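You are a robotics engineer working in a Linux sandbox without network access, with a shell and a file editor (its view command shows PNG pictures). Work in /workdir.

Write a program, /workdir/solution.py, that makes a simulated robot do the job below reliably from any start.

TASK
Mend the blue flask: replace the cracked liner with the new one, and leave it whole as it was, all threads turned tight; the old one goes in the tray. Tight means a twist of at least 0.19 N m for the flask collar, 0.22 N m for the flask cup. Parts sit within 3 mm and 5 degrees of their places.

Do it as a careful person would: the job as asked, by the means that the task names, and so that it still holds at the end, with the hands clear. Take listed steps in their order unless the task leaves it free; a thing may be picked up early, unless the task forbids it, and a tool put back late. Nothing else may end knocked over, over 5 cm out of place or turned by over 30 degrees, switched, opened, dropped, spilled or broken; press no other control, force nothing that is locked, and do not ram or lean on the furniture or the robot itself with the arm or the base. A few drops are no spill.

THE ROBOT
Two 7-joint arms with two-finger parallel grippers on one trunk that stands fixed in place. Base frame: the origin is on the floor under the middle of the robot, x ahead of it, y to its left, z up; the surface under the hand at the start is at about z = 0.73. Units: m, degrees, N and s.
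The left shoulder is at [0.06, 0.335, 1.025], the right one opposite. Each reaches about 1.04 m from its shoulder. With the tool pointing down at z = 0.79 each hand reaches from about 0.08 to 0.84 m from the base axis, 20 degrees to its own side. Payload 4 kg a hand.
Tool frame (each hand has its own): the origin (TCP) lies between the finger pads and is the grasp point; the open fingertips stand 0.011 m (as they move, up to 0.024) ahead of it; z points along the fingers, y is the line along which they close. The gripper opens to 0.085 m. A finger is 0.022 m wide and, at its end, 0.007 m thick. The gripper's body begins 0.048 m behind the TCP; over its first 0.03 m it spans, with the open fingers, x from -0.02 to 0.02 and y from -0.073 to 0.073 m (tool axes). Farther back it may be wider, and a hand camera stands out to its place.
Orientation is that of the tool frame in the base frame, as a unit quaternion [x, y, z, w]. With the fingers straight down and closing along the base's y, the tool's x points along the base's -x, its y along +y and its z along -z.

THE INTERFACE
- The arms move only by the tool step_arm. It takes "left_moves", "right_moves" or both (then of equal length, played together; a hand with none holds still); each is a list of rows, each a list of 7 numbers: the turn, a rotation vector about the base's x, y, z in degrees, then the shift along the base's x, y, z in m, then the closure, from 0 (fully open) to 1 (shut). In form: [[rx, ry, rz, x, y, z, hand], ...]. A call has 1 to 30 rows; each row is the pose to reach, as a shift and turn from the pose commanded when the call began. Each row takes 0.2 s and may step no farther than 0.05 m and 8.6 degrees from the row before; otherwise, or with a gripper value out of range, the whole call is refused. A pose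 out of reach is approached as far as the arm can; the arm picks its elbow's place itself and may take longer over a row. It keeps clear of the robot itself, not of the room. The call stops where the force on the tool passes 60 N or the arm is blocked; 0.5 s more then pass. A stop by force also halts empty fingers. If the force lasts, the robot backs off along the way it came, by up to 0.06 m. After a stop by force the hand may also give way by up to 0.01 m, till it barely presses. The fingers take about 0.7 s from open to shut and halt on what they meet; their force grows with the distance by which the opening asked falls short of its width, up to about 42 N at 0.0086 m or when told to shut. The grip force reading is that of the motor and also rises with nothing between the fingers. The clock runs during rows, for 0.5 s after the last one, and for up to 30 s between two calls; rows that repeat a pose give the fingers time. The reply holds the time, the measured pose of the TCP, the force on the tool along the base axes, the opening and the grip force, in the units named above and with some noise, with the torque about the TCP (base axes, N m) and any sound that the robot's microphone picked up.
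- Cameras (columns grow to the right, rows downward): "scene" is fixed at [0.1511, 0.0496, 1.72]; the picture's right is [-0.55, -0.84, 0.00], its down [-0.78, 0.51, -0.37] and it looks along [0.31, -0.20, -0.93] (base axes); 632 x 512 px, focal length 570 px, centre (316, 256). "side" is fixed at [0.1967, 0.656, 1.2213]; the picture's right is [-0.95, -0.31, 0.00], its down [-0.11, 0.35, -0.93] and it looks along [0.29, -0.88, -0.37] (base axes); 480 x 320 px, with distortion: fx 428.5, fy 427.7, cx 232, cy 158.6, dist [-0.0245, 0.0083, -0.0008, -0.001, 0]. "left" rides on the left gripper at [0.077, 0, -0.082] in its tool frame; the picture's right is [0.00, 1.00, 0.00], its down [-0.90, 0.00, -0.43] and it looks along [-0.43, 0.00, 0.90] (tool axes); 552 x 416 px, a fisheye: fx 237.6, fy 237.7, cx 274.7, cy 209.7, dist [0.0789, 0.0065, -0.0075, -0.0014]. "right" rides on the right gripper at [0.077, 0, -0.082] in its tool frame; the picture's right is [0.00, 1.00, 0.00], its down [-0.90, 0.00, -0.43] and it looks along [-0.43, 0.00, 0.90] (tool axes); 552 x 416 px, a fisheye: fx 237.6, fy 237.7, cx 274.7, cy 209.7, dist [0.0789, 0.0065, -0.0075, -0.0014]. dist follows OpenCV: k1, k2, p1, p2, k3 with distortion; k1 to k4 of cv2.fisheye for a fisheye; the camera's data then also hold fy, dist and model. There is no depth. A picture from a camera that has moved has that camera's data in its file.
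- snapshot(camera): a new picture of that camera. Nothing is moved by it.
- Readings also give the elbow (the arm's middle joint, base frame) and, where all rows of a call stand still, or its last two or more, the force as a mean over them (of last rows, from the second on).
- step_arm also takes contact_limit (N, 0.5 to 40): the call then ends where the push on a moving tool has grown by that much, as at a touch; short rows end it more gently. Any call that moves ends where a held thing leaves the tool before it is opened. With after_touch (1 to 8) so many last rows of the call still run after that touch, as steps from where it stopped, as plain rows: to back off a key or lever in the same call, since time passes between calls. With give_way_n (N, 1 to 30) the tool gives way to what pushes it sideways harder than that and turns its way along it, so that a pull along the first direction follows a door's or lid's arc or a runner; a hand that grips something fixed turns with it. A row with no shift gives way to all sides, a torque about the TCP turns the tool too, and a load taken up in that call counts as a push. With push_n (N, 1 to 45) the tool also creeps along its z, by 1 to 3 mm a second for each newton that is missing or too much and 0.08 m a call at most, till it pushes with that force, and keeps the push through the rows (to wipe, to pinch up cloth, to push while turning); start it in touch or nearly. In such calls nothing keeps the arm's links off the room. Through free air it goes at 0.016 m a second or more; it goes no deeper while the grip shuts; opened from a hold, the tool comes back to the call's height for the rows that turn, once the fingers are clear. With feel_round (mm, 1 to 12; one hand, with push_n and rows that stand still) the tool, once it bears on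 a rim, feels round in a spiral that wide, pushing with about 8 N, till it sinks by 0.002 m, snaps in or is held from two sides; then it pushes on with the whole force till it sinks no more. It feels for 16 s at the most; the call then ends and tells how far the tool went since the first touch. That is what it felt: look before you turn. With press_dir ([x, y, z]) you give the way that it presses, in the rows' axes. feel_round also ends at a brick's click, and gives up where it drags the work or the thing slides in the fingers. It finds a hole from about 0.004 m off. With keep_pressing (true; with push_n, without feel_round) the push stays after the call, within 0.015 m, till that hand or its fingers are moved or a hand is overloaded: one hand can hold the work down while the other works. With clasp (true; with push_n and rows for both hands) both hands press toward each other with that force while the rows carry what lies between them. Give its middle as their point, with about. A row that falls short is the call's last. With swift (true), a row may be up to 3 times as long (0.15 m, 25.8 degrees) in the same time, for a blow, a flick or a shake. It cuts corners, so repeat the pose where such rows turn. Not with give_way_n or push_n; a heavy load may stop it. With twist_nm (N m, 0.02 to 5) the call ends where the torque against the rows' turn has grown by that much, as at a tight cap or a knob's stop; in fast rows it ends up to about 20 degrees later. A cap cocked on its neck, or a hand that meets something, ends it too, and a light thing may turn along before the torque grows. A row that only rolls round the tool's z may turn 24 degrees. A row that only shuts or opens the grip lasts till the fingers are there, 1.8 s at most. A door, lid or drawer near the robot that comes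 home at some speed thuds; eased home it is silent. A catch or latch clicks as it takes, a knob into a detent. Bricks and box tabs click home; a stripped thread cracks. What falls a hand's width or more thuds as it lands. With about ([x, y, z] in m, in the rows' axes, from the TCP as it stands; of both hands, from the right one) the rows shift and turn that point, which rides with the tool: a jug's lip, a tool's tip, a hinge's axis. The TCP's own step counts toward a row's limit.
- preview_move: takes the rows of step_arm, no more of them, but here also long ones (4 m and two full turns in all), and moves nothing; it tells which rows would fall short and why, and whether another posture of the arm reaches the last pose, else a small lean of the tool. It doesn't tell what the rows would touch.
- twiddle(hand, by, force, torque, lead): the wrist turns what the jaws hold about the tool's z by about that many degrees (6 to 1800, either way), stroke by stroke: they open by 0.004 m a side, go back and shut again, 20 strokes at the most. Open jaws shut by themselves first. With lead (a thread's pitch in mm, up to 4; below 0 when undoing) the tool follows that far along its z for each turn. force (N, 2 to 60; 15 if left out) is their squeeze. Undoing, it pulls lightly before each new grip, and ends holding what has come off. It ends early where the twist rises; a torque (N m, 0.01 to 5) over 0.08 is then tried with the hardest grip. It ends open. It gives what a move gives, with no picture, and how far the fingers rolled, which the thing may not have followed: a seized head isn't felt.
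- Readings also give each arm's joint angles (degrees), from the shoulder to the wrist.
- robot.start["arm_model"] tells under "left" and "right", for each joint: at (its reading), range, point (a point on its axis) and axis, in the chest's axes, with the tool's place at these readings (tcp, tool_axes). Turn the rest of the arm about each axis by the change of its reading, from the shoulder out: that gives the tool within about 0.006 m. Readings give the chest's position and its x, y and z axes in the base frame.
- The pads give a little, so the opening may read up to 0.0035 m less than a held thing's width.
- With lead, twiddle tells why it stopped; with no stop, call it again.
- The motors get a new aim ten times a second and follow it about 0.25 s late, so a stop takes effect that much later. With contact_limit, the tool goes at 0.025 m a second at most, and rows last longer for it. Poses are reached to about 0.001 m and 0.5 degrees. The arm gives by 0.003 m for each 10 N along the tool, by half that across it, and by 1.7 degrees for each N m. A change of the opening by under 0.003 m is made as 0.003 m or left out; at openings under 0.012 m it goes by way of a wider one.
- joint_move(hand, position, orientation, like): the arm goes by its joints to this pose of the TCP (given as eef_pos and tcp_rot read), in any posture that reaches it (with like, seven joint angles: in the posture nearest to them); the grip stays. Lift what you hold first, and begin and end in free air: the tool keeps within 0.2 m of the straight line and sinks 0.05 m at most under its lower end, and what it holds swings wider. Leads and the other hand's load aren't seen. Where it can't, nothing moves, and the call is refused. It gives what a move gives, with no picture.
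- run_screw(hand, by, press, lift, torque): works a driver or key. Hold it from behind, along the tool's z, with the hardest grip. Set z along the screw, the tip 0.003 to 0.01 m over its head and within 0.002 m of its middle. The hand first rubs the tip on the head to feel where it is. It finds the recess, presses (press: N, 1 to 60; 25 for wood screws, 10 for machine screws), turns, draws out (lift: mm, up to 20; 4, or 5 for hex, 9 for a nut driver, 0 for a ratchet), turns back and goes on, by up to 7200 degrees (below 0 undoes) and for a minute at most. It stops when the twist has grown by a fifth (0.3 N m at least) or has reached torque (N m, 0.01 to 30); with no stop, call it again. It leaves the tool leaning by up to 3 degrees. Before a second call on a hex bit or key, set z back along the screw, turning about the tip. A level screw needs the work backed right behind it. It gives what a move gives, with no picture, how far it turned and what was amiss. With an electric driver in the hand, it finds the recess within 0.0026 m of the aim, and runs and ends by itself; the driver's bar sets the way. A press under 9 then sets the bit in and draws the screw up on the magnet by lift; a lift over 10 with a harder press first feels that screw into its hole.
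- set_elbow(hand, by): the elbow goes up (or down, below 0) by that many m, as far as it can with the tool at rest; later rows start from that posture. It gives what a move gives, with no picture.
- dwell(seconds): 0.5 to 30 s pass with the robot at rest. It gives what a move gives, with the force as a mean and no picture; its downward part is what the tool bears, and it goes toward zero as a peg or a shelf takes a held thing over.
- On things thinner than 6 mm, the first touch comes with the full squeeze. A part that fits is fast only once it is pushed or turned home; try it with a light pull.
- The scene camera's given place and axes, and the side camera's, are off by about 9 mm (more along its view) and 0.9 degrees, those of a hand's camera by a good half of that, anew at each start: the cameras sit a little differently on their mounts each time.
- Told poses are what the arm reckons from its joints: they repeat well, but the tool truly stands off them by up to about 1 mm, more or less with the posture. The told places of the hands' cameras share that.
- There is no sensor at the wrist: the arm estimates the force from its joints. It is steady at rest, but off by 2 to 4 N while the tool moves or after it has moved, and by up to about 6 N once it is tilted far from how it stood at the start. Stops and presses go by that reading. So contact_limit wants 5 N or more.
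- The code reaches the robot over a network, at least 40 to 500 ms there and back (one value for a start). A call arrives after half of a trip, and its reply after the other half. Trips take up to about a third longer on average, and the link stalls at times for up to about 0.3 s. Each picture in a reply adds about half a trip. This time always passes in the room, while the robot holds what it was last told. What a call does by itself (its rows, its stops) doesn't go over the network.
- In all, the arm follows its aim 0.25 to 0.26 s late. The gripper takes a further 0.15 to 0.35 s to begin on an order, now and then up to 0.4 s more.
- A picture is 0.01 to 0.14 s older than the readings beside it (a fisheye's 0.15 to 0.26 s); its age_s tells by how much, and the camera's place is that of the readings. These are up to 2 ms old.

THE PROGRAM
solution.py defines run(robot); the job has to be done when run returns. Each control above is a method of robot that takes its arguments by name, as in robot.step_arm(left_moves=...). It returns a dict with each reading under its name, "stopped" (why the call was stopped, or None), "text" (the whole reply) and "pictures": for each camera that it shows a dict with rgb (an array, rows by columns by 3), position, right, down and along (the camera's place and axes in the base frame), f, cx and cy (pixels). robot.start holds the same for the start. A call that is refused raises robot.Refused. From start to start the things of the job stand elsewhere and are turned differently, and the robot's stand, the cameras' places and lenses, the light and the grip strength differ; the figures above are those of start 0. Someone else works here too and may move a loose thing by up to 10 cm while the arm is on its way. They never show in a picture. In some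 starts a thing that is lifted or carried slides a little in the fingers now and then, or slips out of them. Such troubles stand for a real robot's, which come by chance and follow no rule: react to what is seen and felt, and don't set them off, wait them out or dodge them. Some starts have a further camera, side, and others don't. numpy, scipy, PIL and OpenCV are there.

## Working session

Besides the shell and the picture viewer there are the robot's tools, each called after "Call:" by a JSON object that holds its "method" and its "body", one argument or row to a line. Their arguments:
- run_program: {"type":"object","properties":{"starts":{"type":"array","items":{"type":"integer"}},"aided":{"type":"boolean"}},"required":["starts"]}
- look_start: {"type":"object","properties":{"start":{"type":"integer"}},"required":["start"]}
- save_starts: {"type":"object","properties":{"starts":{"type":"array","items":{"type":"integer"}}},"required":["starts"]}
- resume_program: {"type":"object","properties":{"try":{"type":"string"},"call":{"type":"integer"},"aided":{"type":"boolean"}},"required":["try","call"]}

Start 0 reads:
time_s: 0.0
left_eef_pos: [0.4252, 0.1749, 1.1226]
left_tcp_rot: [0.0, 1.0, 0.0, 0.0]
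left_wrist_force: [0.0, 0.0, 0.0]
left_ft_torque: [0.0, 0.0, 0.0]
left_finger_gap: 0.0851
left_gripper_force: 0.0
left_joint angles: [-0.4, 13.6, -30.8, 78.8, 6.9, 89.4, 150.2]
left_elbow: [0.1559, 0.337, 1.4341]
right_eef_pos: [0.4093, -0.2096, 1.1099]
right_tcp_rot: [-0.001, 1.0, 0.0, 0.0]
right_wrist_force: [0.0, 0.0, 0.0]
right_ft_torque: [0.0, 0.0, 0.0]
right_finger_gap: 0.0851
right_gripper_force: 0.0
right_joint angles: [-31.8, 18.3, -69.4, 85.0, 17.1, 88.4, 142.9]
right_elbow: [0.163, -0.4051, 1.426]
chest position: [-0.0, -0.0, 1.0248]
chest axes: [[1.0, 0.0004, 0.0], [-0.0004, 1.0, 0.0], [0.0, 0.0, 1.0]]
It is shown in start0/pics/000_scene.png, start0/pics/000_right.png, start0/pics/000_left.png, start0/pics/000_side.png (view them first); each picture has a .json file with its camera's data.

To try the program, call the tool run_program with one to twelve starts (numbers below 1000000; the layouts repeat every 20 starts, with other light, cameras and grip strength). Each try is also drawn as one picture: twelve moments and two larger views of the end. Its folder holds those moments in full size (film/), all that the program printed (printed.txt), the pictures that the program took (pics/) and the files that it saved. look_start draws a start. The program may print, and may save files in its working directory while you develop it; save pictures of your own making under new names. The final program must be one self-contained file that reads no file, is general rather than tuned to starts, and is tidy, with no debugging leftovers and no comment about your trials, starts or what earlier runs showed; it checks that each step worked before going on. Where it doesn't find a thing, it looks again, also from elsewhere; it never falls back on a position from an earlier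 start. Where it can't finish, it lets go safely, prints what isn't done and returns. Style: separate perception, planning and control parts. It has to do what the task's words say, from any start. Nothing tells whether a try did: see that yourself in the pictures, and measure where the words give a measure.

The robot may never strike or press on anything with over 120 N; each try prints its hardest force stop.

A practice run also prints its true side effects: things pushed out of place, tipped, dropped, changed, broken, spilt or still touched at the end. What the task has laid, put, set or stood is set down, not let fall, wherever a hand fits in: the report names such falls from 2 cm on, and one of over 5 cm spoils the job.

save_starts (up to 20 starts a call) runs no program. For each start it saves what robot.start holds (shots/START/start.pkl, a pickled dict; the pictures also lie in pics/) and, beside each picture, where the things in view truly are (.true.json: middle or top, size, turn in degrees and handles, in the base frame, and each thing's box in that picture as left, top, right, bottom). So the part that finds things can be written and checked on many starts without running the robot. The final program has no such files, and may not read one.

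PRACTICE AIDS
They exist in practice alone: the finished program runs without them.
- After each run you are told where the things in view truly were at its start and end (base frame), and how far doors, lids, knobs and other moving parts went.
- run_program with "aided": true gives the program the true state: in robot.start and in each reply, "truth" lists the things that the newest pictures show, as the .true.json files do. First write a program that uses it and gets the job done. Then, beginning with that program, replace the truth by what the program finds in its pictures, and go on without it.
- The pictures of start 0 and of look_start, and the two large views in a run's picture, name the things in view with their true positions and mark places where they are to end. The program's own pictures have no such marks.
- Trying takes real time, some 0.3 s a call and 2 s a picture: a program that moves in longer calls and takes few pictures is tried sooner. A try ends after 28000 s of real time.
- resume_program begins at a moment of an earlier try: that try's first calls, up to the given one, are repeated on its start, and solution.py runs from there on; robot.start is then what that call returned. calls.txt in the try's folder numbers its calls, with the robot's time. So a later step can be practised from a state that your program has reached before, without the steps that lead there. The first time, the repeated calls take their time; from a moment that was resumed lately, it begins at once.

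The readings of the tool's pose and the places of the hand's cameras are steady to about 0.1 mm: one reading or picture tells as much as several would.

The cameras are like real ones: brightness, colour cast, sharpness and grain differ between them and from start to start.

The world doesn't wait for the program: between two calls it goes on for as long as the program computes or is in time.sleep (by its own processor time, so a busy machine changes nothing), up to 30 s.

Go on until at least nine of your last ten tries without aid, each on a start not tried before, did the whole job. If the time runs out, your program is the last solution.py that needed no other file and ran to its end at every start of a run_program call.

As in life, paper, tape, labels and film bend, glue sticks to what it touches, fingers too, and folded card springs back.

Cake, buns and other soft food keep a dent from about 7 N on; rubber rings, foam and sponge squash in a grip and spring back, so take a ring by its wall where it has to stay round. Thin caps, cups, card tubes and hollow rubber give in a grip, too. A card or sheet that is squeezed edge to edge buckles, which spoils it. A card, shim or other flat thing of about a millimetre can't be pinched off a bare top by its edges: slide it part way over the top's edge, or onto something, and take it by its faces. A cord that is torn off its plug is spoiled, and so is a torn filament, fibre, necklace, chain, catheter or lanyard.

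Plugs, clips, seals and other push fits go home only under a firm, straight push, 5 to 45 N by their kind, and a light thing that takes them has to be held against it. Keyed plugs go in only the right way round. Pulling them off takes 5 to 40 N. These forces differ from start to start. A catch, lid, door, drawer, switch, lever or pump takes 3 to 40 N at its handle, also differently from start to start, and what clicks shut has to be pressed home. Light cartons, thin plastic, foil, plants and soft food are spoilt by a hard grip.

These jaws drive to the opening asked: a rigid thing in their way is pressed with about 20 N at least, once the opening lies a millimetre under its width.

```bash
cd /workdir; ls -laR . | head -60; nproc; free -g; python3 -V; python3 -c "import cv2, numpy, scipy; print(cv2.__version__, numpy.__version__, scipy.__version__)"
```

```text
.:
total 16
drwxr-xr-x  4 agent agent 4096 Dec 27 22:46 .
drwxr-xr-x 22 root  root  4096 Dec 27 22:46 ..
drwxr-xr-x  2 agent agent 4096 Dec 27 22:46 pics
drwxr-xr-x  3 agent agent 4096 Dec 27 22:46 start0

./pics:
total 8
drwxr-xr-x 2 agent agent 4096 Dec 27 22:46 .
drwxr-xr-x 4 agent agent 4096 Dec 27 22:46 ..

./start0:
total 12
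drwxr-xr-x 3 agent agent 4096 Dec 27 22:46 .
drwxr-xr-x 4 agent agent 4096 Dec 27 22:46 ..
drwxr-xr-x 2 agent agent 4096 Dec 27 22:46 pics

./start0/pics:
total 1356
drwxr-xr-x 2 agent agent   4096 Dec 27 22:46 .
drwxr-xr-x 3 agent agent   4096 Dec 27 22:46 ..
-rw-r--r-- 1 agent agent    271 Jan  1  1970 000_left.json
-rw-r--r-- 1 agent agent 330408 Jan  1  1970 000_left.png
-rw-r--r-- 1 agent agent    273 Jan  1  1970 000_right.json
-rw-r--r-- 1 agent agent 346366 Jan  1  1970 000_right.png
-rw-r--r-- 1 agent agent    196 Jan  1  1970 000_scene.json
-rw-r--r-- 1 agent agent 446506 Jan  1  1970 000_scene.png
-rw-r--r-- 1 agent agent    276 Jan  1  1970 000_side.json
-rw-r--r-- 1 agent agent 231432 Jan  1  1970 000_side.png
2
               total        used        free      shared  buff/cache   available
Mem:               3           0           3           0           0           3
Swap:              0           0           0
Python 3.13.15
4.12.0 2.3.5 1.16.1
```

View /workdir/start0/pics/000_scene.png

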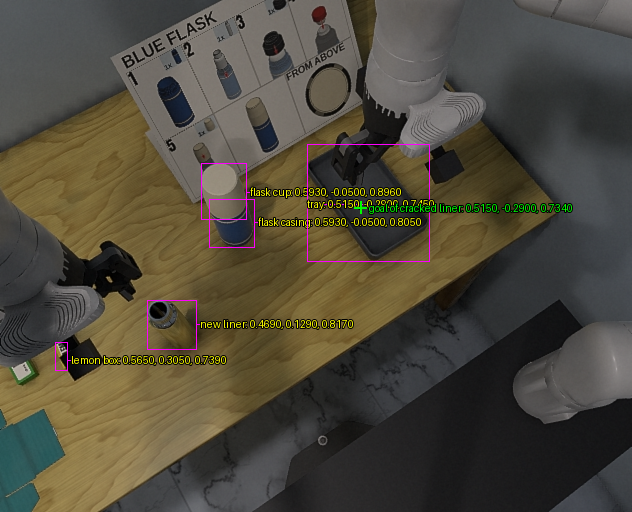

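View /workdir/start0/pics/000_side.png

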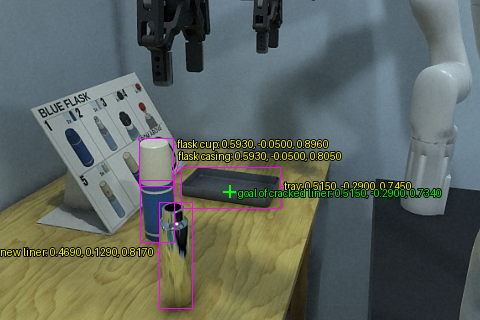

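View /workdir/start0/pics/000_left.png

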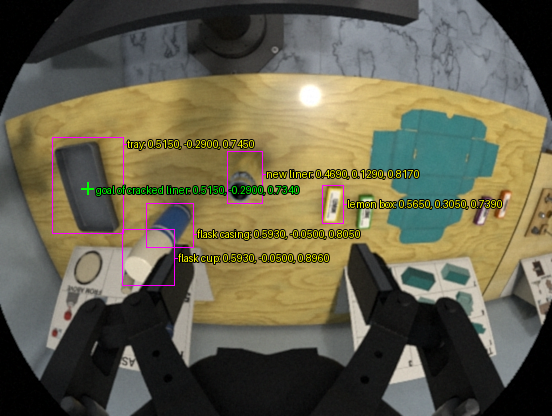

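View /workdir/start0/pics/000_right.png

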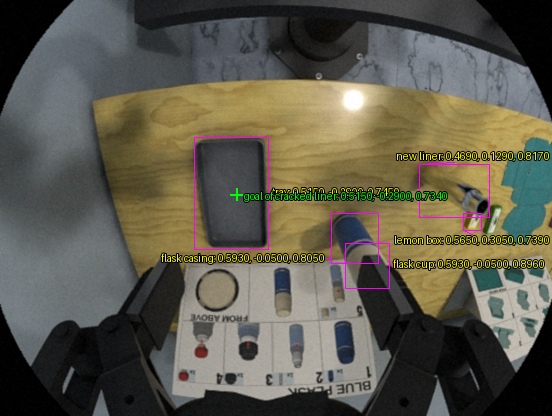

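Call:
{"method": "save_starts", "body": {
  "starts": [0,1,2,3,4,5,6,7,8,9,10,11,12,13,14,15,16,17,18,19]
}}

```text
shots/0: start.pkl, pics/000_scene.true.json, pics/000_right.true.json, pics/000_left.true.json, pics/000_side.true.json
shots/1: start.pkl, pics/000_scene.true.json, pics/000_right.true.json, pics/000_left.true.json, pics/000_side.true.json
shots/2: start.pkl, pics/000_scene.true.json, pics/000_right.true.json, pics/000_left.true.json, pics/000_side.true.json
shots/3: start.pkl, pics/000_scene.true.json, pics/000_right.true.json, pics/000_left.true.json, pics/000_side.true.json
shots/4: start.pkl, pics/000_scene.true.json, pics/000_right.true.json, pics/000_left.true.json, pics/000_side.true.json
shots/5: start.pkl, pics/000_scene.true.json, pics/000_right.true.json, pics/000_left.true.json, pics/000_side.true.json
shots/6: start.pkl, pics/000_scene.true.json, pics/000_right.true.json, pics/000_left.true.json, pics/000_side.true.json
shots/7: start.pkl, pics/000_scene.true.json, pics/000_right.true.json, pics/000_left.true.json, pics/000_side.true.json
shots/8: start.pkl, pics/000_scene.true.json, pics/000_right.true.json, pics/000_left.true.json, pics/000_side.true.json
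shots/9: start.pkl, pics/000_scene.true.json, pics/000_right.true.json, pics/000_left.true.json, pics/000_side.true.json
shots/10: start.pkl, pics/000_scene.true.json, pics/000_right.true.json, pics/000_left.true.json, pics/000_side.true.json
shots/11: start.pkl, pics/000_scene.true.json, pics/000_right.true.json, pics/000_left.true.json, pics/000_side.true.json
shots/12: start.pkl, pics/000_scene.true.json, pics/000_right.true.json, pics/000_left.true.json, pics/000_side.true.json
shots/13: start.pkl, pics/000_scene.true.json, pics/000_right.true.json, pics/000_left.true.json, pics/000_side.true.json
shots/14: start.pkl, pics/000_scene.true.json, pics/000_right.true.json, pics/000_left.true.json, pics/000_side.true.json
shots/15: start.pkl, pics/000_scene.true.json, pics/000_right.true.json, pics/000_left.true.json, pics/000_side.true.json
shots/16: start.pkl, pics/000_scene.true.json, pics/000_right.true.json, pics/000_left.true.json, pics/000_side.true.json
shots/17: start.pkl, pics/000_scene.true.json, pics/000_right.true.json, pics/000_left.true.json, pics/000_side.true.json
shots/18: start.pkl, pics/000_scene.true.json, pics/000_right.true.json, pics/000_left.true.json, pics/000_side.true.json
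shots/19: start.pkl, pics/000_scene.true.json, pics/000_right.true.json, pics/000_left.true.json, pics/000_side.true.json
```

```bash
cd /workdir; cat start0/pics/*.json; ls -R shots | head -40
```

```text
{"position": [0.349, 0.1742, 1.2049], "right": [0.0001, 1.0, 0.0016], "down": [0.9031, -0.0007, 0.4293], "along": [0.4293, 0.0014, -0.9031], "f": 237.6, "cx": 274.7, "cy": 209.7, "fy": 237.7, "dist": [0.0789, 0.0065, -0.0075, -0.0014], "model": "fisheye", "age_s": 0.182}{"position": [0.332, -0.2097, 1.1916], "right": [-0.0003, 1.0, 0.0016], "down": [0.9032, -0.0003, 0.4293], "along": [0.4293, 0.0016, -0.9032], "f": 237.6, "cx": 274.7, "cy": 209.7, "fy": 237.7, "dist": [0.0789, 0.0065, -0.0075, -0.0014], "model": "fisheye", "age_s": 0.234}{"position": [0.1511, 0.0496, 1.72], "right": [-0.5497, -0.8354, 0.0], "down": [-0.7766, 0.511, -0.3684], "along": [0.3078, -0.2025, -0.9297], "f": 570.1, "cx": 316.0, "cy": 256.0, "age_s": 0.111}{"position": [0.1967, 0.656, 1.2213], "right": [-0.9498, -0.3129, 0.0], "down": [-0.1149, 0.3489, -0.9301], "along": [0.291, -0.8834, -0.3674], "f": 428.5, "cx": 232.0, "cy": 158.6, "fy": 427.7, "dist": [-0.0245, 0.0083, -0.0008, -0.001, 0], "model": "radial", "age_s": 0.095}shots:
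0
1
10
11
12
13
14
15
16
17
18
19
2
3
4
5
6
7
8
9

shots/0:
pics
start.pkl

shots/0/pics:
000_left.json
000_left.png
000_left.true.json
000_right.json
000_right.png
000_right.true.json
000_scene.json
000_scene.png
000_scene.true.json
000_side.json
000_side.png
000_side.true.json
```

```bash
cd /workdir; cat shots/0/pics/000_scene.true.json; echo; python3 -c "
import pickle, json
s=pickle.load(open('shots/0/start.pkl','rb'))
for k,v in s.items():
    if k=='pictures':
        for c,p in v.items(): print(c,{a:(b if a!='rgb' else b.shape) for a,b in p.items()})
    else: print(k, repr(v))
"
python3 - <<'E'
import json,glob
for i in range(20):
    things={}
    for f in sorted(glob.glob(f'/workdir/shots/{i}/pics/*.true.json')):
        d=json.load(open(f))
        for t in (d if isinstance(d,list) else d.get('things',d)):
            things[t['name']]=t
    print('==',i)
    for n,t in things.items():
        print('  ',{k:v for k,v in t.items() if k!='box'})
E
```

```text
{"time_s": 0.0, "things": [{"name": "flask casing", "centre": [0.593, -0.05, 0.805], "size": [0.065, 0.065, 0.15], "yaw": -63.0, "tilt": 0, "foot_top_z": [0.73, 0.88], "box": [209, 199, 254, 247]}, {"name": "new liner", "centre": [0.469, 0.129, 0.817], "size": [0.046, 0.046, 0.174], "yaw": -103.0, "tilt": 0, "foot_top_z": [0.73, 0.904], "box": [147, 300, 196, 349]}, {"name": "flask cup", "centre": [0.593, -0.05, 0.896], "size": [0.065, 0.065, 0.08], "yaw": -63.0, "tilt": 0, "foot_top_z": [0.856, 0.936], "box": [201, 163, 246, 219]}, {"name": "tray", "top": [0.515, -0.29, 0.734], "size": [0.124, 0.224], "yaw": -90.0}, {"name": "tray", "centre": [0.515, -0.29, 0.745], "size": [0.13, 0.23, 0.03], "yaw": -90.0, "tilt": 0, "foot_top_z": [0.73, 0.76], "box": [307, 144, 429, 261]}, {"name": "lemon box", "centre":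 [0.565, 0.305, 0.739], "size": [0.082, 0.032, 0.018], "yaw": -4.0, "tilt": 0, "foot_top_z": [0.73, 0.748], "box": [55, 342, 67, 370]}]}
stopped None
text 'time_s: 0.0\nleft_eef_pos: [0.4252, 0.1749, 1.1226]\nleft_tcp_rot: [0.0, 1.0, 0.0, 0.0]\nleft_wrist_force: [0.0, 0.0, 0.0]\nleft_ft_torque: [0.0, 0.0, 0.0]\nleft_finger_gap: 0.0851\nleft_gripper_force: 0.0\nleft_joint angles: [-0.4, 13.6, -30.8, 78.8, 6.9, 89.4, 150.2]\nleft_elbow: [0.1559, 0.337, 1.4341]\nright_eef_pos: [0.4093, -0.2096, 1.1099]\nright_tcp_rot: [-0.001, 1.0, 0.0, 0.0]\nright_wrist_force: [0.0, 0.0, 0.0]\nright_ft_torque: [0.0, 0.0, 0.0]\nright_finger_gap: 0.0851\nright_gripper_force: 0.0\nright_joint angles: [-31.8, 18.3, -69.4, 85.0, 17.1, 88.4, 142.9]\nright_elbow: [0.163, -0.4051, 1.426]\nchest position: [-0.0, -0.0, 1.0248]\nchest axes: [[1.0, 0.0004, 0.0], [-0.0004, 1.0, 0.0], [0.0, 0.0, 1.0]]'
time_s 0.0
left_eef_pos [0.4252, 0.1749, 1.1226]
left_tcp_rot [0.0, 1.0, 0.0, 0.0]
left_wrist_force [0.0, 0.0, 0.0]
left_ft_torque [0.0, 0.0, 0.0]
left_finger_gap 0.0851
left_gripper_force 0.0
left_joint angles [-0.4, 13.6, -30.8, 78.8, 6.9, 89.4, 150.2]
left_elbow [0.1559, 0.337, 1.4341]
right_eef_pos [0.4093, -0.2096, 1.1099]
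right_tcp_rot [-0.001, 1.0, 0.0, 0.0]
right_wrist_force [0.0, 0.0, 0.0]
right_ft_torque [0.0, 0.0, 0.0]
right_finger_gap 0.0851
right_gripper_force 0.0
right_joint angles [-31.8, 18.3, -69.4, 85.0, 17.1, 88.4, 142.9]
right_elbow [0.163, -0.4051, 1.426]
chest position [-0.0, -0.0, 1.0248]
chest axes [[1.0, 0.0004, 0.0], [-0.0004, 1.0, 0.0], [0.0, 0.0, 1.0]]
scene {'position': array([0.1511, 0.0496, 1.72  ]), 'right': array([-0.5497, -0.8354,  0.    ]), 'down': array([-0.7766,  0.511 , -0.3684]), 'along': array([ 0.3078, -0.2025, -0.9297]), 'f': 570.1, 'cx': 316.0, 'cy': 256.0, 'age_s': 0.111, 'rgb': (512, 632, 3)}
right {'position': array([ 0.332 , -0.2097,  1.1916]), 'right': array([-3.0e-04,  1.0e+00,  1.6e-03]), 'down': array([ 9.032e-01, -3.000e-04,  4.293e-01]), 'along': array([ 0.4293,  0.0016, -0.9032]), 'f': 237.6, 'cx': 274.7, 'cy': 209.7, 'fy': 237.7, 'dist': array([ 0.0789,  0.0065, -0.0075, -0.0014]), 'model': 'fisheye', 'age_s': 0.234, 'rgb': (416, 552, 3)}
left {'position': array([0.349 , 0.1742, 1.2049]), 'right': array([1.0e-04, 1.0e+00, 1.6e-03]), 'down': array([ 9.031e-01, -7.000e-04,  4.293e-01]), 'along': array([ 0.4293,  0.0014, -0.9031]), 'f': 237.6, 'cx': 274.7, 'cy': 209.7, 'fy': 237.7, 'dist': array([ 0.0789,  0.0065, -0.0075, -0.0014]), 'model': 'fisheye', 'age_s': 0.182, 'rgb': (416, 552, 3)}
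side {'position': array([0.1967, 0.656 , 1.2213]), 'right': array([-0.9498, -0.3129,  0.    ]), 'down': array([-0.1149,  0.3489, -0.9301]), 'along': array([ 0.291 , -0.8834, -0.3674]), 'f': 428.5, 'cx': 232.0, 'cy': 158.6, 'fy': 427.7, 'dist': array([-0.0245,  0.0083, -0.0008, -0.001 ,  0.    ]), 'model': 'radial', 'age_s': 0.095, 'rgb': (320, 480, 3)}
arm_model {'left': {'at': [-0.36, 13.64, -30.82, 78.8, 6.93, 89.44, 150.16], 'range': [[-175.0, 175.0], [-126.0, 126.0], [-175.0, 175.0], [2.0, 145.0], [-175.0, 175.0], [-117.0, 117.0], [-175.0, 175.0]], 'point': [[0.06, 0.33, -0.1284], [0.06, 0.3354, 0.0], [0.1095, 0.3421, 0.2044], [0.156, 0.3369, 0.4097], [0.3337, 0.2277, 0.4084], [0.4255, 0.1749, 0.4073], [0.4254, 0.1748, 0.2399]], 'axis': [[0.0, 0.0, -1.0], [-0.0062, 1.0, 0.0], [0.2358, 0.0015, 0.9718], [0.4926, 0.8619, -0.1208], [0.8676, -0.4972, -0.0098], [0.4972, 0.8676, -0.0001], [-0.0001, -0.0001, -1.0]], 'slides': [False, False, False, False, False, False, False], 'tcp': [0.4254, 0.1747, 0.0978], 'tool_axes': [[-1.0, -0.0005, 0.0001], [-0.0005, 1.0, -0.0001], [-0.0001, -0.0001, -1.0]]}, 'right': {'at': [-31.77, 18.3, -69.4, 85.02, 17.07, 88.44, 142.94], 'range': [[-175.0, 175.0], [-126.0, 126.0], [-175.0, 175.0], [2.0, 145.0], [-175.0, 175.0], [-117.0, 117.0], [-175.0, 175.0]], 'point': [[0.06, -0.33, -0.1284], [0.0572, -0.3346, 0.0], [0.11, -0.3748, 0.1997], [0.1625, -0.4046, 0.4014], [0.325, -0.274, 0.3975], [0.4093, -0.21, 0.3946], [0.4091, -0.2098, 0.2271]], 'axis': [[0.0, 0.0, 1.0], [0.5265, 0.8502, 0.0], [-0.2669, 0.1653, -0.9494], [-0.5704, 0.767, 0.2939], [-0.797, -0.6033, 0.0276], [-0.6035, 0.7973, 0.0004], [0.0006, -0.0001, 1.0]], 'slides': [False, False, False, False, False, False, False], 'tcp': [0.409, -0.2098, 0.0851], 'tool_axes': [[-1.0, -0.001, 0.0006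], [-0.001, 1.0, 0.0001], [-0.0006, 0.0001, -1.0]]}}
== 0
   {'name': 'flask casing', 'centre': [0.593, -0.05, 0.805], 'size': [0.065, 0.065, 0.15], 'yaw': -63.0, 'tilt': 0, 'foot_top_z': [0.73, 0.88]}
   {'name': 'new liner', 'centre': [0.469, 0.129, 0.817], 'size': [0.046, 0.046, 0.174], 'yaw': -103.0, 'tilt': 0, 'foot_top_z': [0.73, 0.904]}
   {'name': 'flask cup', 'centre': [0.593, -0.05, 0.896], 'size': [0.065, 0.065, 0.08], 'yaw': -63.0, 'tilt': 0, 'foot_top_z': [0.856, 0.936]}
   {'name': 'tray', 'centre': [0.515, -0.29, 0.745], 'size': [0.13, 0.23, 0.03], 'yaw': -90.0, 'tilt': 0, 'foot_top_z': [0.73, 0.76]}
   {'name': 'lemon box', 'centre': [0.565, 0.305, 0.739], 'size': [0.082, 0.032, 0.018], 'yaw': -4.0, 'tilt': 0, 'foot_top_z': [0.73, 0.748]}
== 1
   {'name': 'flask casing', 'centre': [0.311, 0.143, 0.805], 'size': [0.065, 0.065, 0.15], 'yaw': -142.0, 'tilt': 0, 'foot_top_z': [0.73, 0.88]}
   {'name': 'new liner', 'centre': [0.428, 0.115, 0.817], 'size': [0.046, 0.046, 0.174], 'yaw': -56.0, 'tilt': 0, 'foot_top_z': [0.73, 0.904]}
   {'name': 'flask cup', 'centre': [0.311, 0.143, 0.896], 'size': [0.065, 0.065, 0.08], 'yaw': -142.0, 'tilt': 0, 'foot_top_z': [0.856, 0.936]}
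   {'name': 'tray', 'centre': [0.464, -0.04, 0.745], 'size': [0.13, 0.23, 0.03], 'yaw': 83.0, 'tilt': 0, 'foot_top_z': [0.73, 0.76]}
   {'name': 'lemon box', 'centre': [0.465, 0.405, 0.739], 'size': [0.082, 0.032, 0.018], 'yaw': -4.0, 'tilt': 0, 'foot_top_z': [0.73, 0.748]}
   {'name': 'lime box', 'centre': [0.485, 0.485, 0.739], 'size': [0.082, 0.032, 0.018], 'yaw': 3.0, 'tilt': 0, 'foot_top_z': [0.73, 0.748]}
   {'name': 'teal mailer right inner wall', 'centre': [0.345, 0.508, 0.731], 'handles': [[0.345, 0.491, 0.731]], 'moves': 'turns', 'axis': [-1.0, 0.0, 0.0], 'pivot': [0.345, 0.532, 0.731], 'now': -0.0, 'shut_open': [90.0, 0.0]}
   {'name': 'teal mailer right lid wing', 'centre': [0.493, 0.577, 0.731], 'handles': [[0.504, 0.561, 0.731]], 'moves': 'turns', 'axis': [-1.0, 0.0, 0.0], 'pivot': [0.491, 0.595, 0.731], 'now': 0.0, 'shut_open': [90.0, 0.0]}
   {'name': 'teal mailer right back ear', 'centre': [0.417, 0.569, 0.731], 'handles': [[0.414, 0.553, 0.731]], 'moves': 'turns', 'axis': [-1.0, 0.0, 0.0], 'pivot': [0.42, 0.59, 0.731], 'now': 0.0, 'shut_open': [90.0, 0.0]}
   {'name': 'teal mailer right wall top', 'centre': [0.345, 0.535, 0.731], 'moves': 'turns', 'axis': [-1.0, 0.0, 0.0], 'pivot': [0.345, 0.537, 0.731], 'now': -0.0, 'shut_open': [90.0, 0.0]}
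   {'name': 'teal mailer right outer wall', 'centre': [0.345, 0.562, 0.731], 'moves': 'turns', 'axis': [-1.0, 0.0, 0.0], 'pivot': [0.345, 0.587, 0.731], 'now': -0.0, 'shut_open': [90.0, 0.0]}
== 2
   {'name': 'flask casing', 'centre': [0.514, 0.096, 0.805], 'size': [0.065, 0.065, 0.15], 'yaw': -117.0, 'tilt': 0, 'foot_top_z': [0.73, 0.88]}
   {'name': 'new liner', 'centre': [0.464, 0.196, 0.817], 'size': [0.046, 0.046, 0.174], 'yaw': -163.0, 'tilt': 0, 'foot_top_z': [0.73, 0.904]}
   {'name': 'flask cup', 'centre': [0.514, 0.096, 0.896], 'size': [0.065, 0.065, 0.08], 'yaw': -117.0, 'tilt': 0, 'foot_top_z': [0.856, 0.936]}
   {'name': 'tray', 'centre': [0.415, -0.19, 0.745], 'size': [0.13, 0.23, 0.03], 'yaw': -90.0, 'tilt': 0, 'foot_top_z': [0.73, 0.76]}
   {'name': 'lemon box', 'centre': [0.465, 0.405, 0.739], 'size': [0.082, 0.032, 0.018], 'yaw': -4.0, 'tilt': 0, 'foot_top_z': [0.73, 0.748]}
   {'name': 'lime box', 'centre': [0.485, 0.485, 0.739], 'size': [0.082, 0.032, 0.018], 'yaw': 3.0, 'tilt': 0, 'foot_top_z': [0.73, 0.748]}
   {'name': 'leaflet', 'centre': [0.75, 0.125, 0.863], 'size': [0.42, 0.193, 0.265], 'yaw': -96.0, 'tilt': 0, 'foot_top_z': [0.73, 0.995]}
   {'name': 'teal mailer right inner wall', 'centre': [0.345, 0.508, 0.731], 'handles': [[0.345, 0.491, 0.731]], 'moves': 'turns', 'axis': [-1.0, 0.0, 0.0], 'pivot': [0.345, 0.532, 0.731], 'now': -0.0, 'shut_open': [90.0, 0.0]}
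== 3
   {'name': 'flask casing', 'centre': [0.468, -0.076, 0.805], 'size': [0.065, 0.065, 0.15], 'yaw': -37.0, 'tilt': 0, 'foot_top_z': [0.73, 0.88]}
   {'name': 'new liner', 'centre': [0.589, -0.082, 0.817], 'size': [0.046, 0.046, 0.174], 'yaw': -54.0, 'tilt': 0, 'foot_top_z': [0.73, 0.904]}
   {'name': 'flask cup', 'centre': [0.468, -0.076, 0.896], 'size': [0.065, 0.065, 0.08], 'yaw': -37.0, 'tilt': 0, 'foot_top_z': [0.856, 0.936]}
   {'name': 'tray', 'centre': [0.465, -0.29, 0.745], 'size': [0.13, 0.23, 0.03], 'yaw': -90.0, 'tilt': 0, 'foot_top_z': [0.73, 0.76]}
   {'name': 'leaflet', 'centre': [0.755, 0.014, 0.863], 'size': [0.42, 0.193, 0.265], 'yaw': -88.0, 'tilt': 0, 'foot_top_z': [0.73, 0.995]}
   {'name': 'lemon box', 'centre': [0.515, 0.305, 0.739], 'size': [0.082, 0.032, 0.018], 'yaw': -4.0, 'tilt': 0, 'foot_top_z': [0.73, 0.748]}
   {'name': 'lime box', 'centre': [0.535, 0.385, 0.739], 'size': [0.082, 0.032, 0.018], 'yaw': 3.0, 'tilt': 0, 'foot_top_z': [0.73, 0.748]}
== 4
   {'name': 'flask casing', 'centre': [0.604, 0.167, 0.805], 'size': [0.065, 0.065, 0.15], 'yaw': -80.0, 'tilt': 0, 'foot_top_z': [0.73, 0.88]}
   {'name': 'new liner', 'centre': [0.696, 0.273, 0.817], 'size': [0.046, 0.046, 0.174], 'yaw': -92.0, 'tilt': 0, 'foot_top_z': [0.73, 0.904]}
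   {'name': 'flask cup', 'centre': [0.604, 0.167, 0.896], 'size': [0.065, 0.065, 0.08], 'yaw': -80.0, 'tilt': 0, 'foot_top_z': [0.856, 0.936]}
   {'name': 'tray', 'centre': [0.477, -0.038, 0.745], 'size': [0.13, 0.23, 0.03], 'yaw': -168.0, 'tilt': 0, 'foot_top_z': [0.73, 0.76]}
   {'name': 'lemon box', 'centre': [0.565, 0.405, 0.739], 'size': [0.082, 0.032, 0.018], 'yaw': -4.0, 'tilt': 0, 'foot_top_z': [0.73, 0.748]}
   {'name': 'teal mailer right inner wall', 'centre': [0.445, 0.508, 0.731], 'handles': [[0.445, 0.491, 0.731]], 'moves': 'turns', 'axis': [-1.0, 0.0, 0.0], 'pivot': [0.445, 0.532, 0.731], 'now': -0.0, 'shut_open': [90.0, 0.0]}
   {'name': 'teal mailer right wall top', 'centre': [0.445, 0.535, 0.731], 'moves': 'turns', 'axis': [-1.0, 0.0, 0.0], 'pivot': [0.445, 0.537, 0.731], 'now': -0.0, 'shut_open': [90.0, 0.0]}
   {'name': 'lime box', 'centre': [0.585, 0.485, 0.739], 'size': [0.082, 0.032, 0.018], 'yaw': 3.0, 'tilt': 0, 'foot_top_z': [0.73, 0.748]}
   {'name': 'teal mailer right outer wall', 'centre': [0.445, 0.562, 0.731], 'moves': 'turns', 'axis': [-1.0, 0.0, 0.0], 'pivot': [0.445, 0.587, 0.731], 'now': -0.0, 'shut_open': [90.0, 0.0]}
   {'name': 'teal mailer right front ear', 'centre': [0.373, 0.569, 0.731], 'handles': [[0.376, 0.553, 0.731]], 'moves': 'turns', 'axis': [-1.0, 0.0, 0.0], 'pivot': [0.371, 0.59, 0.731], 'now': -0.0, 'shut_open': [90.0, 0.0]}
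   {'name': 'teal mailer right back ear', 'centre': [0.517, 0.569, 0.731], 'handles': [[0.514, 0.553, 0.731]], 'moves': 'turns', 'axis': [-1.0, 0.0, 0.0], 'pivot': [0.52, 0.59, 0.731], 'now': 0.0, 'shut_open': [90.0, 0.0]}
== 5
   {'name': 'flask casing', 'centre': [0.453, 0.132, 0.805], 'size': [0.065, 0.065, 0.15], 'yaw': -162.0, 'tilt': 0, 'foot_top_z': [0.73, 0.88]}
   {'name': 'new liner', 'centre': [0.33, 0.096, 0.817], 'size': [0.046, 0.046, 0.174], 'yaw': -113.0, 'tilt': 0, 'foot_top_z': [0.73, 0.904]}
   {'name': 'flask cup', 'centre': [0.453, 0.132, 0.896], 'size': [0.065, 0.065, 0.08], 'yaw': -162.0, 'tilt': 0, 'foot_top_z': [0.856, 0.936]}
   {'name': 'tray', 'centre': [0.415, -0.19, 0.745], 'size': [0.13, 0.23, 0.03], 'yaw': -90.0, 'tilt': 0, 'foot_top_z': [0.73, 0.76]}
   {'name': 'lemon box', 'centre': [0.465, 0.405, 0.739], 'size': [0.082, 0.032, 0.018], 'yaw': -4.0, 'tilt': 0, 'foot_top_z': [0.73, 0.748]}
== 6
   {'name': 'flask casing', 'centre': [0.438, 0.033, 0.805], 'size': [0.065, 0.065, 0.15], 'yaw': -127.0, 'tilt': 0, 'foot_top_z': [0.73, 0.88]}
   {'name': 'new liner', 'centre': [0.569, 0.217, 0.817], 'size': [0.046, 0.046, 0.174], 'yaw': -35.0, 'tilt': 0, 'foot_top_z': [0.73, 0.904]}
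   {'name': 'flask cup', 'centre': [0.438, 0.033, 0.896], 'size': [0.065, 0.065, 0.08], 'yaw': -127.0, 'tilt': 0, 'foot_top_z': [0.856, 0.936]}
   {'name': 'tray', 'centre': [0.565, -0.24, 0.745], 'size': [0.13, 0.23, 0.03], 'yaw': -90.0, 'tilt': 0, 'foot_top_z': [0.73, 0.76]}
== 7
   {'name': 'flask casing', 'centre': [0.494, 0.02, 0.805], 'size': [0.065, 0.065, 0.15], 'yaw': -11.0, 'tilt': 0, 'foot_top_z': [0.73, 0.88]}
   {'name': 'new liner', 'centre': [0.4, 0.175, 0.817], 'size': [0.046, 0.046, 0.174], 'yaw': -158.0, 'tilt': 0, 'foot_top_z': [0.73, 0.904]}
   {'name': 'flask cup', 'centre': [0.494, 0.02, 0.896], 'size': [0.065, 0.065, 0.08], 'yaw': -11.0, 'tilt': 0, 'foot_top_z': [0.856, 0.936]}
   {'name': 'tray', 'top': [0.415, -0.19, 0.734], 'size': [0.124, 0.224], 'yaw': -90.0}
   {'name': 'lemon box', 'centre': [0.465, 0.405, 0.739], 'size': [0.082, 0.032, 0.018], 'yaw': -4.0, 'tilt': 0, 'foot_top_z': [0.73, 0.748]}
   {'name': 'leaflet', 'centre': [0.716, 0.073, 0.863], 'size': [0.42, 0.193, 0.265], 'yaw': -91.0, 'tilt': 0, 'foot_top_z': [0.73, 0.995]}
== 8
   {'name': 'flask casing', 'centre': [0.36, 0.012, 0.805], 'size': [0.065, 0.065, 0.15], 'yaw': -123.0, 'tilt': 0, 'foot_top_z': [0.73, 0.88]}
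   {'name': 'new liner', 'centre': [0.416, 0.187, 0.817], 'size': [0.046, 0.046, 0.174], 'yaw': 169.0, 'tilt': 0, 'foot_top_z': [0.73, 0.904]}
   {'name': 'flask cup', 'centre': [0.36, 0.012, 0.896], 'size': [0.065, 0.065, 0.08], 'yaw': -123.0, 'tilt': 0, 'foot_top_z': [0.856, 0.936]}
   {'name': 'tray', 'centre': [0.415, -0.19, 0.745], 'size': [0.13, 0.23, 0.03], 'yaw': -90.0, 'tilt': 0, 'foot_top_z': [0.73, 0.76]}
   {'name': 'lemon box', 'centre': [0.465, 0.405, 0.739], 'size': [0.082, 0.032, 0.018], 'yaw': -4.0, 'tilt': 0, 'foot_top_z': [0.73, 0.748]}
   {'name': 'leaflet', 'centre': [0.739, -0.095, 0.863], 'size': [0.42, 0.193, 0.265], 'yaw': -83.0, 'tilt': 0, 'foot_top_z': [0.73, 0.995]}
== 9
   {'name': 'flask casing', 'centre': [0.416, 0.104, 0.805], 'size': [0.065, 0.065, 0.15], 'yaw': -72.0, 'tilt': 0, 'foot_top_z': [0.73, 0.88]}
   {'name': 'new liner', 'centre': [0.551, 0.118, 0.817], 'size': [0.046, 0.046, 0.174], 'yaw': -117.0, 'tilt': 0, 'foot_top_z': [0.73, 0.904]}
   {'name': 'flask cup', 'centre': [0.416, 0.104, 0.896], 'size': [0.065, 0.065, 0.08], 'yaw': -72.0, 'tilt': 0, 'foot_top_z': [0.856, 0.936]}
   {'name': 'tray', 'top': [0.515, -0.19, 0.734], 'size': [0.124, 0.224], 'yaw': -90.0}
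   {'name': 'lemon box', 'centre': [0.565, 0.405, 0.739], 'size': [0.082, 0.032, 0.018], 'yaw': -4.0, 'tilt': 0, 'foot_top_z': [0.73, 0.748]}
== 10
   {'name': 'flask casing', 'centre': [0.385, 0.064, 0.805], 'size': [0.065, 0.065, 0.15], 'yaw': -71.0, 'tilt': 0, 'foot_top_z': [0.73, 0.88]}
   {'name': 'new liner', 'centre': [0.482, 0.164, 0.817], 'size': [0.046, 0.046, 0.174], 'yaw': -47.0, 'tilt': 0, 'foot_top_z': [0.73, 0.904]}
   {'name': 'flask cup', 'centre': [0.385, 0.064, 0.896], 'size': [0.065, 0.065, 0.08], 'yaw': -71.0, 'tilt': 0, 'foot_top_z': [0.856, 0.936]}
   {'name': 'tray', 'top': [0.468, -0.137, 0.734], 'size': [0.124, 0.224], 'yaw': -27.0}
   {'name': 'lemon box', 'centre': [0.465, 0.305, 0.739], 'size': [0.082, 0.032, 0.018], 'yaw': -4.0, 'tilt': 0, 'foot_top_z': [0.73, 0.748]}
   {'name': 'lime box', 'centre': [0.485, 0.385, 0.739], 'size': [0.082, 0.032, 0.018], 'yaw': 3.0, 'tilt': 0, 'foot_top_z': [0.73, 0.748]}
== 11
   {'name': 'flask casing', 'centre': [0.618, 0.045, 0.805], 'size': [0.065, 0.065, 0.15], 'yaw': -73.0, 'tilt': 0, 'foot_top_z': [0.73, 0.88]}
   {'name': 'new liner', 'centre': [0.496, 0.075, 0.817], 'size': [0.046, 0.046, 0.174], 'yaw': 47.0, 'tilt': 0, 'foot_top_z': [0.73, 0.904]}
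   {'name': 'flask cup', 'centre': [0.618, 0.045, 0.896], 'size': [0.065, 0.065, 0.08], 'yaw': -73.0, 'tilt': 0, 'foot_top_z': [0.856, 0.936]}
   {'name': 'tray', 'top': [0.515, -0.19, 0.734], 'size': [0.124, 0.224], 'yaw': -90.0}
== 12
   {'name': 'flask casing', 'centre': [0.381, 0.167, 0.805], 'size': [0.065, 0.065, 0.15], 'yaw': -21.0, 'tilt': 0, 'foot_top_z': [0.73, 0.88]}
   {'name': 'new liner', 'centre': [0.357, -0.024, 0.817], 'size': [0.046, 0.046, 0.174], 'yaw': -121.0, 'tilt': 0, 'foot_top_z': [0.73, 0.904]}
   {'name': 'flask cup', 'centre': [0.381, 0.167, 0.896], 'size': [0.065, 0.065, 0.08], 'yaw': -21.0, 'tilt': 0, 'foot_top_z': [0.856, 0.936]}
   {'name': 'tray', 'centre': [0.415, -0.19, 0.745], 'size': [0.13, 0.23, 0.03], 'yaw': -90.0, 'tilt': 0, 'foot_top_z': [0.73, 0.76]}
   {'name': 'lemon box', 'centre': [0.465, 0.405, 0.739], 'size': [0.082, 0.032, 0.018], 'yaw': -4.0, 'tilt': 0, 'foot_top_z': [0.73, 0.748]}
   {'name': 'leaflet', 'centre': [0.698, -0.044, 0.863], 'size': [0.42, 0.193, 0.265], 'yaw': -93.0, 'tilt': 0, 'foot_top_z': [0.73, 0.995]}
   {'name': 'lime box', 'centre': [0.485, 0.485, 0.739], 'size': [0.082, 0.032, 0.018], 'yaw': 3.0, 'tilt': 0, 'foot_top_z': [0.73, 0.748]}
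   {'name': 'teal mailer right inner wall', 'centre': [0.345, 0.508, 0.731], 'handles': [[0.345, 0.491, 0.731]], 'moves': 'turns', 'axis': [-1.0, 0.0, 0.0], 'pivot': [0.345, 0.533, 0.731], 'now': -0.0, 'shut_open': [90.0, 0.0]}
== 13
   {'name': 'flask casing', 'centre': [0.536, 0.073, 0.805], 'size': [0.065, 0.065, 0.15], 'yaw': -88.0, 'tilt': 0, 'foot_top_z': [0.73, 0.88]}
   {'name': 'new liner', 'centre': [0.437, 0.057, 0.817], 'size': [0.046, 0.046, 0.174], 'yaw': 158.0, 'tilt': 0, 'foot_top_z': [0.73, 0.904]}
   {'name': 'flask cup', 'centre': [0.536, 0.073, 0.896], 'size': [0.065, 0.065, 0.08], 'yaw': -88.0, 'tilt': 0, 'foot_top_z': [0.856, 0.936]}
   {'name': 'tray', 'centre': [0.477, -0.08, 0.745], 'size': [0.13, 0.23, 0.03], 'yaw': 92.0, 'tilt': 0, 'foot_top_z': [0.73, 0.76]}
   {'name': 'leaflet', 'centre': [0.774, -0.144, 0.863], 'size': [0.42, 0.193, 0.265], 'yaw': -90.0, 'tilt': 0, 'foot_top_z': [0.73, 0.995]}
   {'name': 'lemon box', 'centre': [0.515, 0.255, 0.739], 'size': [0.082, 0.032, 0.018], 'yaw': -4.0, 'tilt': 0, 'foot_top_z': [0.73, 0.748]}
   {'name': 'teal mailer right inner wall', 'centre': [0.395, 0.358, 0.731], 'handles': [[0.395, 0.341, 0.731]], 'moves': 'turns', 'axis': [-1.0, 0.0, 0.0], 'pivot': [0.395, 0.382, 0.731], 'now': -0.0, 'shut_open': [90.0, 0.0]}
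== 14
   {'name': 'flask casing', 'centre': [0.51, 0.164, 0.805], 'size': [0.065, 0.065, 0.15], 'yaw': -94.0, 'tilt': 0, 'foot_top_z': [0.73, 0.88]}
   {'name': 'new liner', 'centre': [0.527, 0.247, 0.817], 'size': [0.046, 0.046, 0.174], 'yaw': 124.0, 'tilt': 0, 'foot_top_z': [0.73, 0.904]}
   {'name': 'flask cup', 'centre': [0.51, 0.164, 0.896], 'size': [0.065, 0.065, 0.08], 'yaw': -94.0, 'tilt': 0, 'foot_top_z': [0.856, 0.936]}
   {'name': 'tray', 'centre': [0.328, 0.045, 0.745], 'size': [0.13, 0.23, 0.03], 'yaw': 18.0, 'tilt': 0, 'foot_top_z': [0.73, 0.76]}
   {'name': 'lemon box', 'centre': [0.465, 0.405, 0.739], 'size': [0.082, 0.032, 0.018], 'yaw': -4.0, 'tilt': 0, 'foot_top_z': [0.73, 0.748]}
   {'name': 'lime box', 'centre': [0.485, 0.485, 0.739], 'size': [0.082, 0.032, 0.018], 'yaw': 3.0, 'tilt': 0, 'foot_top_z': [0.73, 0.748]}
   {'name': 'teal mailer right lid wing', 'centre': [0.493, 0.577, 0.731], 'handles': [[0.503, 0.562, 0.731]], 'moves': 'turns', 'axis': [-1.0, 0.0, 0.0], 'pivot': [0.491, 0.596, 0.731], 'now': 0.0, 'shut_open': [90.0, 0.0]}
   {'name': 'teal mailer right inner wall', 'centre': [0.345, 0.508, 0.731], 'handles': [[0.345, 0.491, 0.731]], 'moves': 'turns', 'axis': [-1.0, 0.0, 0.0], 'pivot': [0.345, 0.533, 0.731], 'now': -0.0, 'shut_open': [90.0, 0.0]}
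   {'name': 'teal mailer right back ear', 'centre': [0.417, 0.569, 0.731], 'handles': [[0.413, 0.553, 0.731]], 'moves': 'turns', 'axis': [-1.0, 0.0, 0.0], 'pivot': [0.419, 0.59, 0.731], 'now': 0.0, 'shut_open': [90.0, 0.0]}
   {'name': 'teal mailer right wall top', 'centre': [0.345, 0.535, 0.731], 'moves': 'turns', 'axis': [-1.0, 0.0, 0.0], 'pivot': [0.345, 0.537, 0.731], 'now': -0.0, 'shut_open': [90.0, 0.0]}
   {'name': 'teal mailer right outer wall', 'centre': [0.345, 0.562, 0.731], 'moves': 'turns', 'axis': [-1.0, 0.0, 0.0], 'pivot': [0.345, 0.587, 0.731], 'now': -0.0, 'shut_open': [90.0, 0.0]}
== 15
   {'name': 'flask casing', 'centre': [0.373, -0.029, 0.805], 'size': [0.065, 0.065, 0.15], 'yaw': -73.0, 'tilt': 0, 'foot_top_z': [0.73, 0.88]}
   {'name': 'new liner', 'centre': [0.544, 0.205, 0.817], 'size': [0.046, 0.046, 0.174], 'yaw': -100.0, 'tilt': 0, 'foot_top_z': [0.73, 0.904]}
   {'name': 'flask cup', 'centre': [0.373, -0.029, 0.896], 'size': [0.065, 0.065, 0.08], 'yaw': -73.0, 'tilt': 0, 'foot_top_z': [0.856, 0.936]}
   {'name': 'tray', 'centre': [0.415, -0.19, 0.745], 'size': [0.13, 0.23, 0.03], 'yaw': -90.0, 'tilt': 0, 'foot_top_z': [0.73, 0.76]}
   {'name': 'leaflet', 'centre': [0.705, -0.101, 0.863], 'size': [0.42, 0.193, 0.265], 'yaw': -92.0, 'tilt': 0, 'foot_top_z': [0.73, 0.995]}
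== 16
   {'name': 'flask casing', 'centre': [0.351, -0.032, 0.805], 'size': [0.065, 0.065, 0.15], 'yaw': -20.0, 'tilt': 0, 'foot_top_z': [0.73, 0.88]}
   {'name': 'new liner', 'centre': [0.466, 0.006, 0.817], 'size': [0.046, 0.046, 0.174], 'yaw': -112.0, 'tilt': 0, 'foot_top_z': [0.73, 0.904]}
   {'name': 'flask cup', 'centre': [0.351, -0.032, 0.896], 'size': [0.065, 0.065, 0.08], 'yaw': -20.0, 'tilt': 0, 'foot_top_z': [0.856, 0.936]}
   {'name': 'tray', 'centre': [0.415, -0.24, 0.745], 'size': [0.13, 0.23, 0.03], 'yaw': -90.0, 'tilt': 0, 'foot_top_z': [0.73, 0.76]}
== 17
   {'name': 'flask casing', 'centre': [0.594, 0.086, 0.805], 'size': [0.065, 0.065, 0.15], 'yaw': -73.0, 'tilt': 0, 'foot_top_z': [0.73, 0.88]}
   {'name': 'new liner', 'centre': [0.478, 0.119, 0.817], 'size': [0.046, 0.046, 0.174], 'yaw': 102.0, 'tilt': 0, 'foot_top_z': [0.73, 0.904]}
   {'name': 'flask cup', 'centre': [0.594, 0.086, 0.896], 'size': [0.065, 0.065, 0.08], 'yaw': -73.0, 'tilt': 0, 'foot_top_z': [0.856, 0.936]}
   {'name': 'tray', 'centre': [0.515, -0.19, 0.745], 'size': [0.13, 0.23, 0.03], 'yaw': -90.0, 'tilt': 0, 'foot_top_z': [0.73, 0.76]}
   {'name': 'lemon box', 'centre': [0.565, 0.405, 0.739], 'size': [0.082, 0.032, 0.018], 'yaw': -4.0, 'tilt': 0, 'foot_top_z': [0.73, 0.748]}
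== 18
   {'name': 'flask casing', 'centre': [0.593, 0.078, 0.805], 'size': [0.065, 0.065, 0.15], 'yaw': -109.0, 'tilt': 0, 'foot_top_z': [0.73, 0.88]}
   {'name': 'new liner', 'centre': [0.436, 0.014, 0.817], 'size': [0.046, 0.046, 0.174], 'yaw': 150.0, 'tilt': 0, 'foot_top_z': [0.73, 0.904]}
   {'name': 'flask cup', 'centre': [0.593, 0.078, 0.896], 'size': [0.065, 0.065, 0.08], 'yaw': -109.0, 'tilt': 0, 'foot_top_z': [0.856, 0.936]}
   {'name': 'tray', 'top': [0.515, -0.19, 0.734], 'size': [0.124, 0.224], 'yaw': -90.0}
== 19
   {'name': 'flask casing', 'centre': [0.485, -0.036, 0.805], 'size': [0.065, 0.065, 0.15], 'yaw': -116.0, 'tilt': 0, 'foot_top_z': [0.73, 0.88]}
   {'name': 'new liner', 'centre': [0.466, 0.122, 0.817], 'size': [0.046, 0.046, 0.174], 'yaw': 170.0, 'tilt': 0, 'foot_top_z': [0.73, 0.904]}
   {'name': 'flask cup', 'centre': [0.485, -0.036, 0.896], 'size': [0.065, 0.065, 0.08], 'yaw': -116.0, 'tilt': 0, 'foot_top_z': [0.856, 0.936]}
   {'name': 'tray', 'centre': [0.415, -0.19, 0.745], 'size': [0.13, 0.23, 0.03], 'yaw': -90.0, 'tilt': 0, 'foot_top_z': [0.73, 0.76]}
   {'name': 'leaflet', 'centre': [0.673, -0.087, 0.863], 'size': [0.42, 0.193, 0.265], 'yaw': -92.0, 'tilt': 0, 'foot_top_z': [0.73, 0.995]}
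```

```bash
cd /workdir; mkdir -p tmp; python3 - <<'E'
from PIL import Image
import os
for part in range(2):
    W=Image.new('RGB',(474*4,384*3))
    for k in range(10):
        i=part*10+k
        im=Image.open(f'shots/{i}/pics/000_scene.png').resize((474,384),Image.LANCZOS)
        W.paste(im,((k%4)*474,(k//4)*384))
    W.save(f'tmp/scenes{part}.png')
im=Image.open('shots/0/pics/000_scene.png').crop((100,0,400,250)).resize((1500,1250),Image.BICUBIC); im.save('tmp/leaf.png')
E
```

```text
(no output)
```

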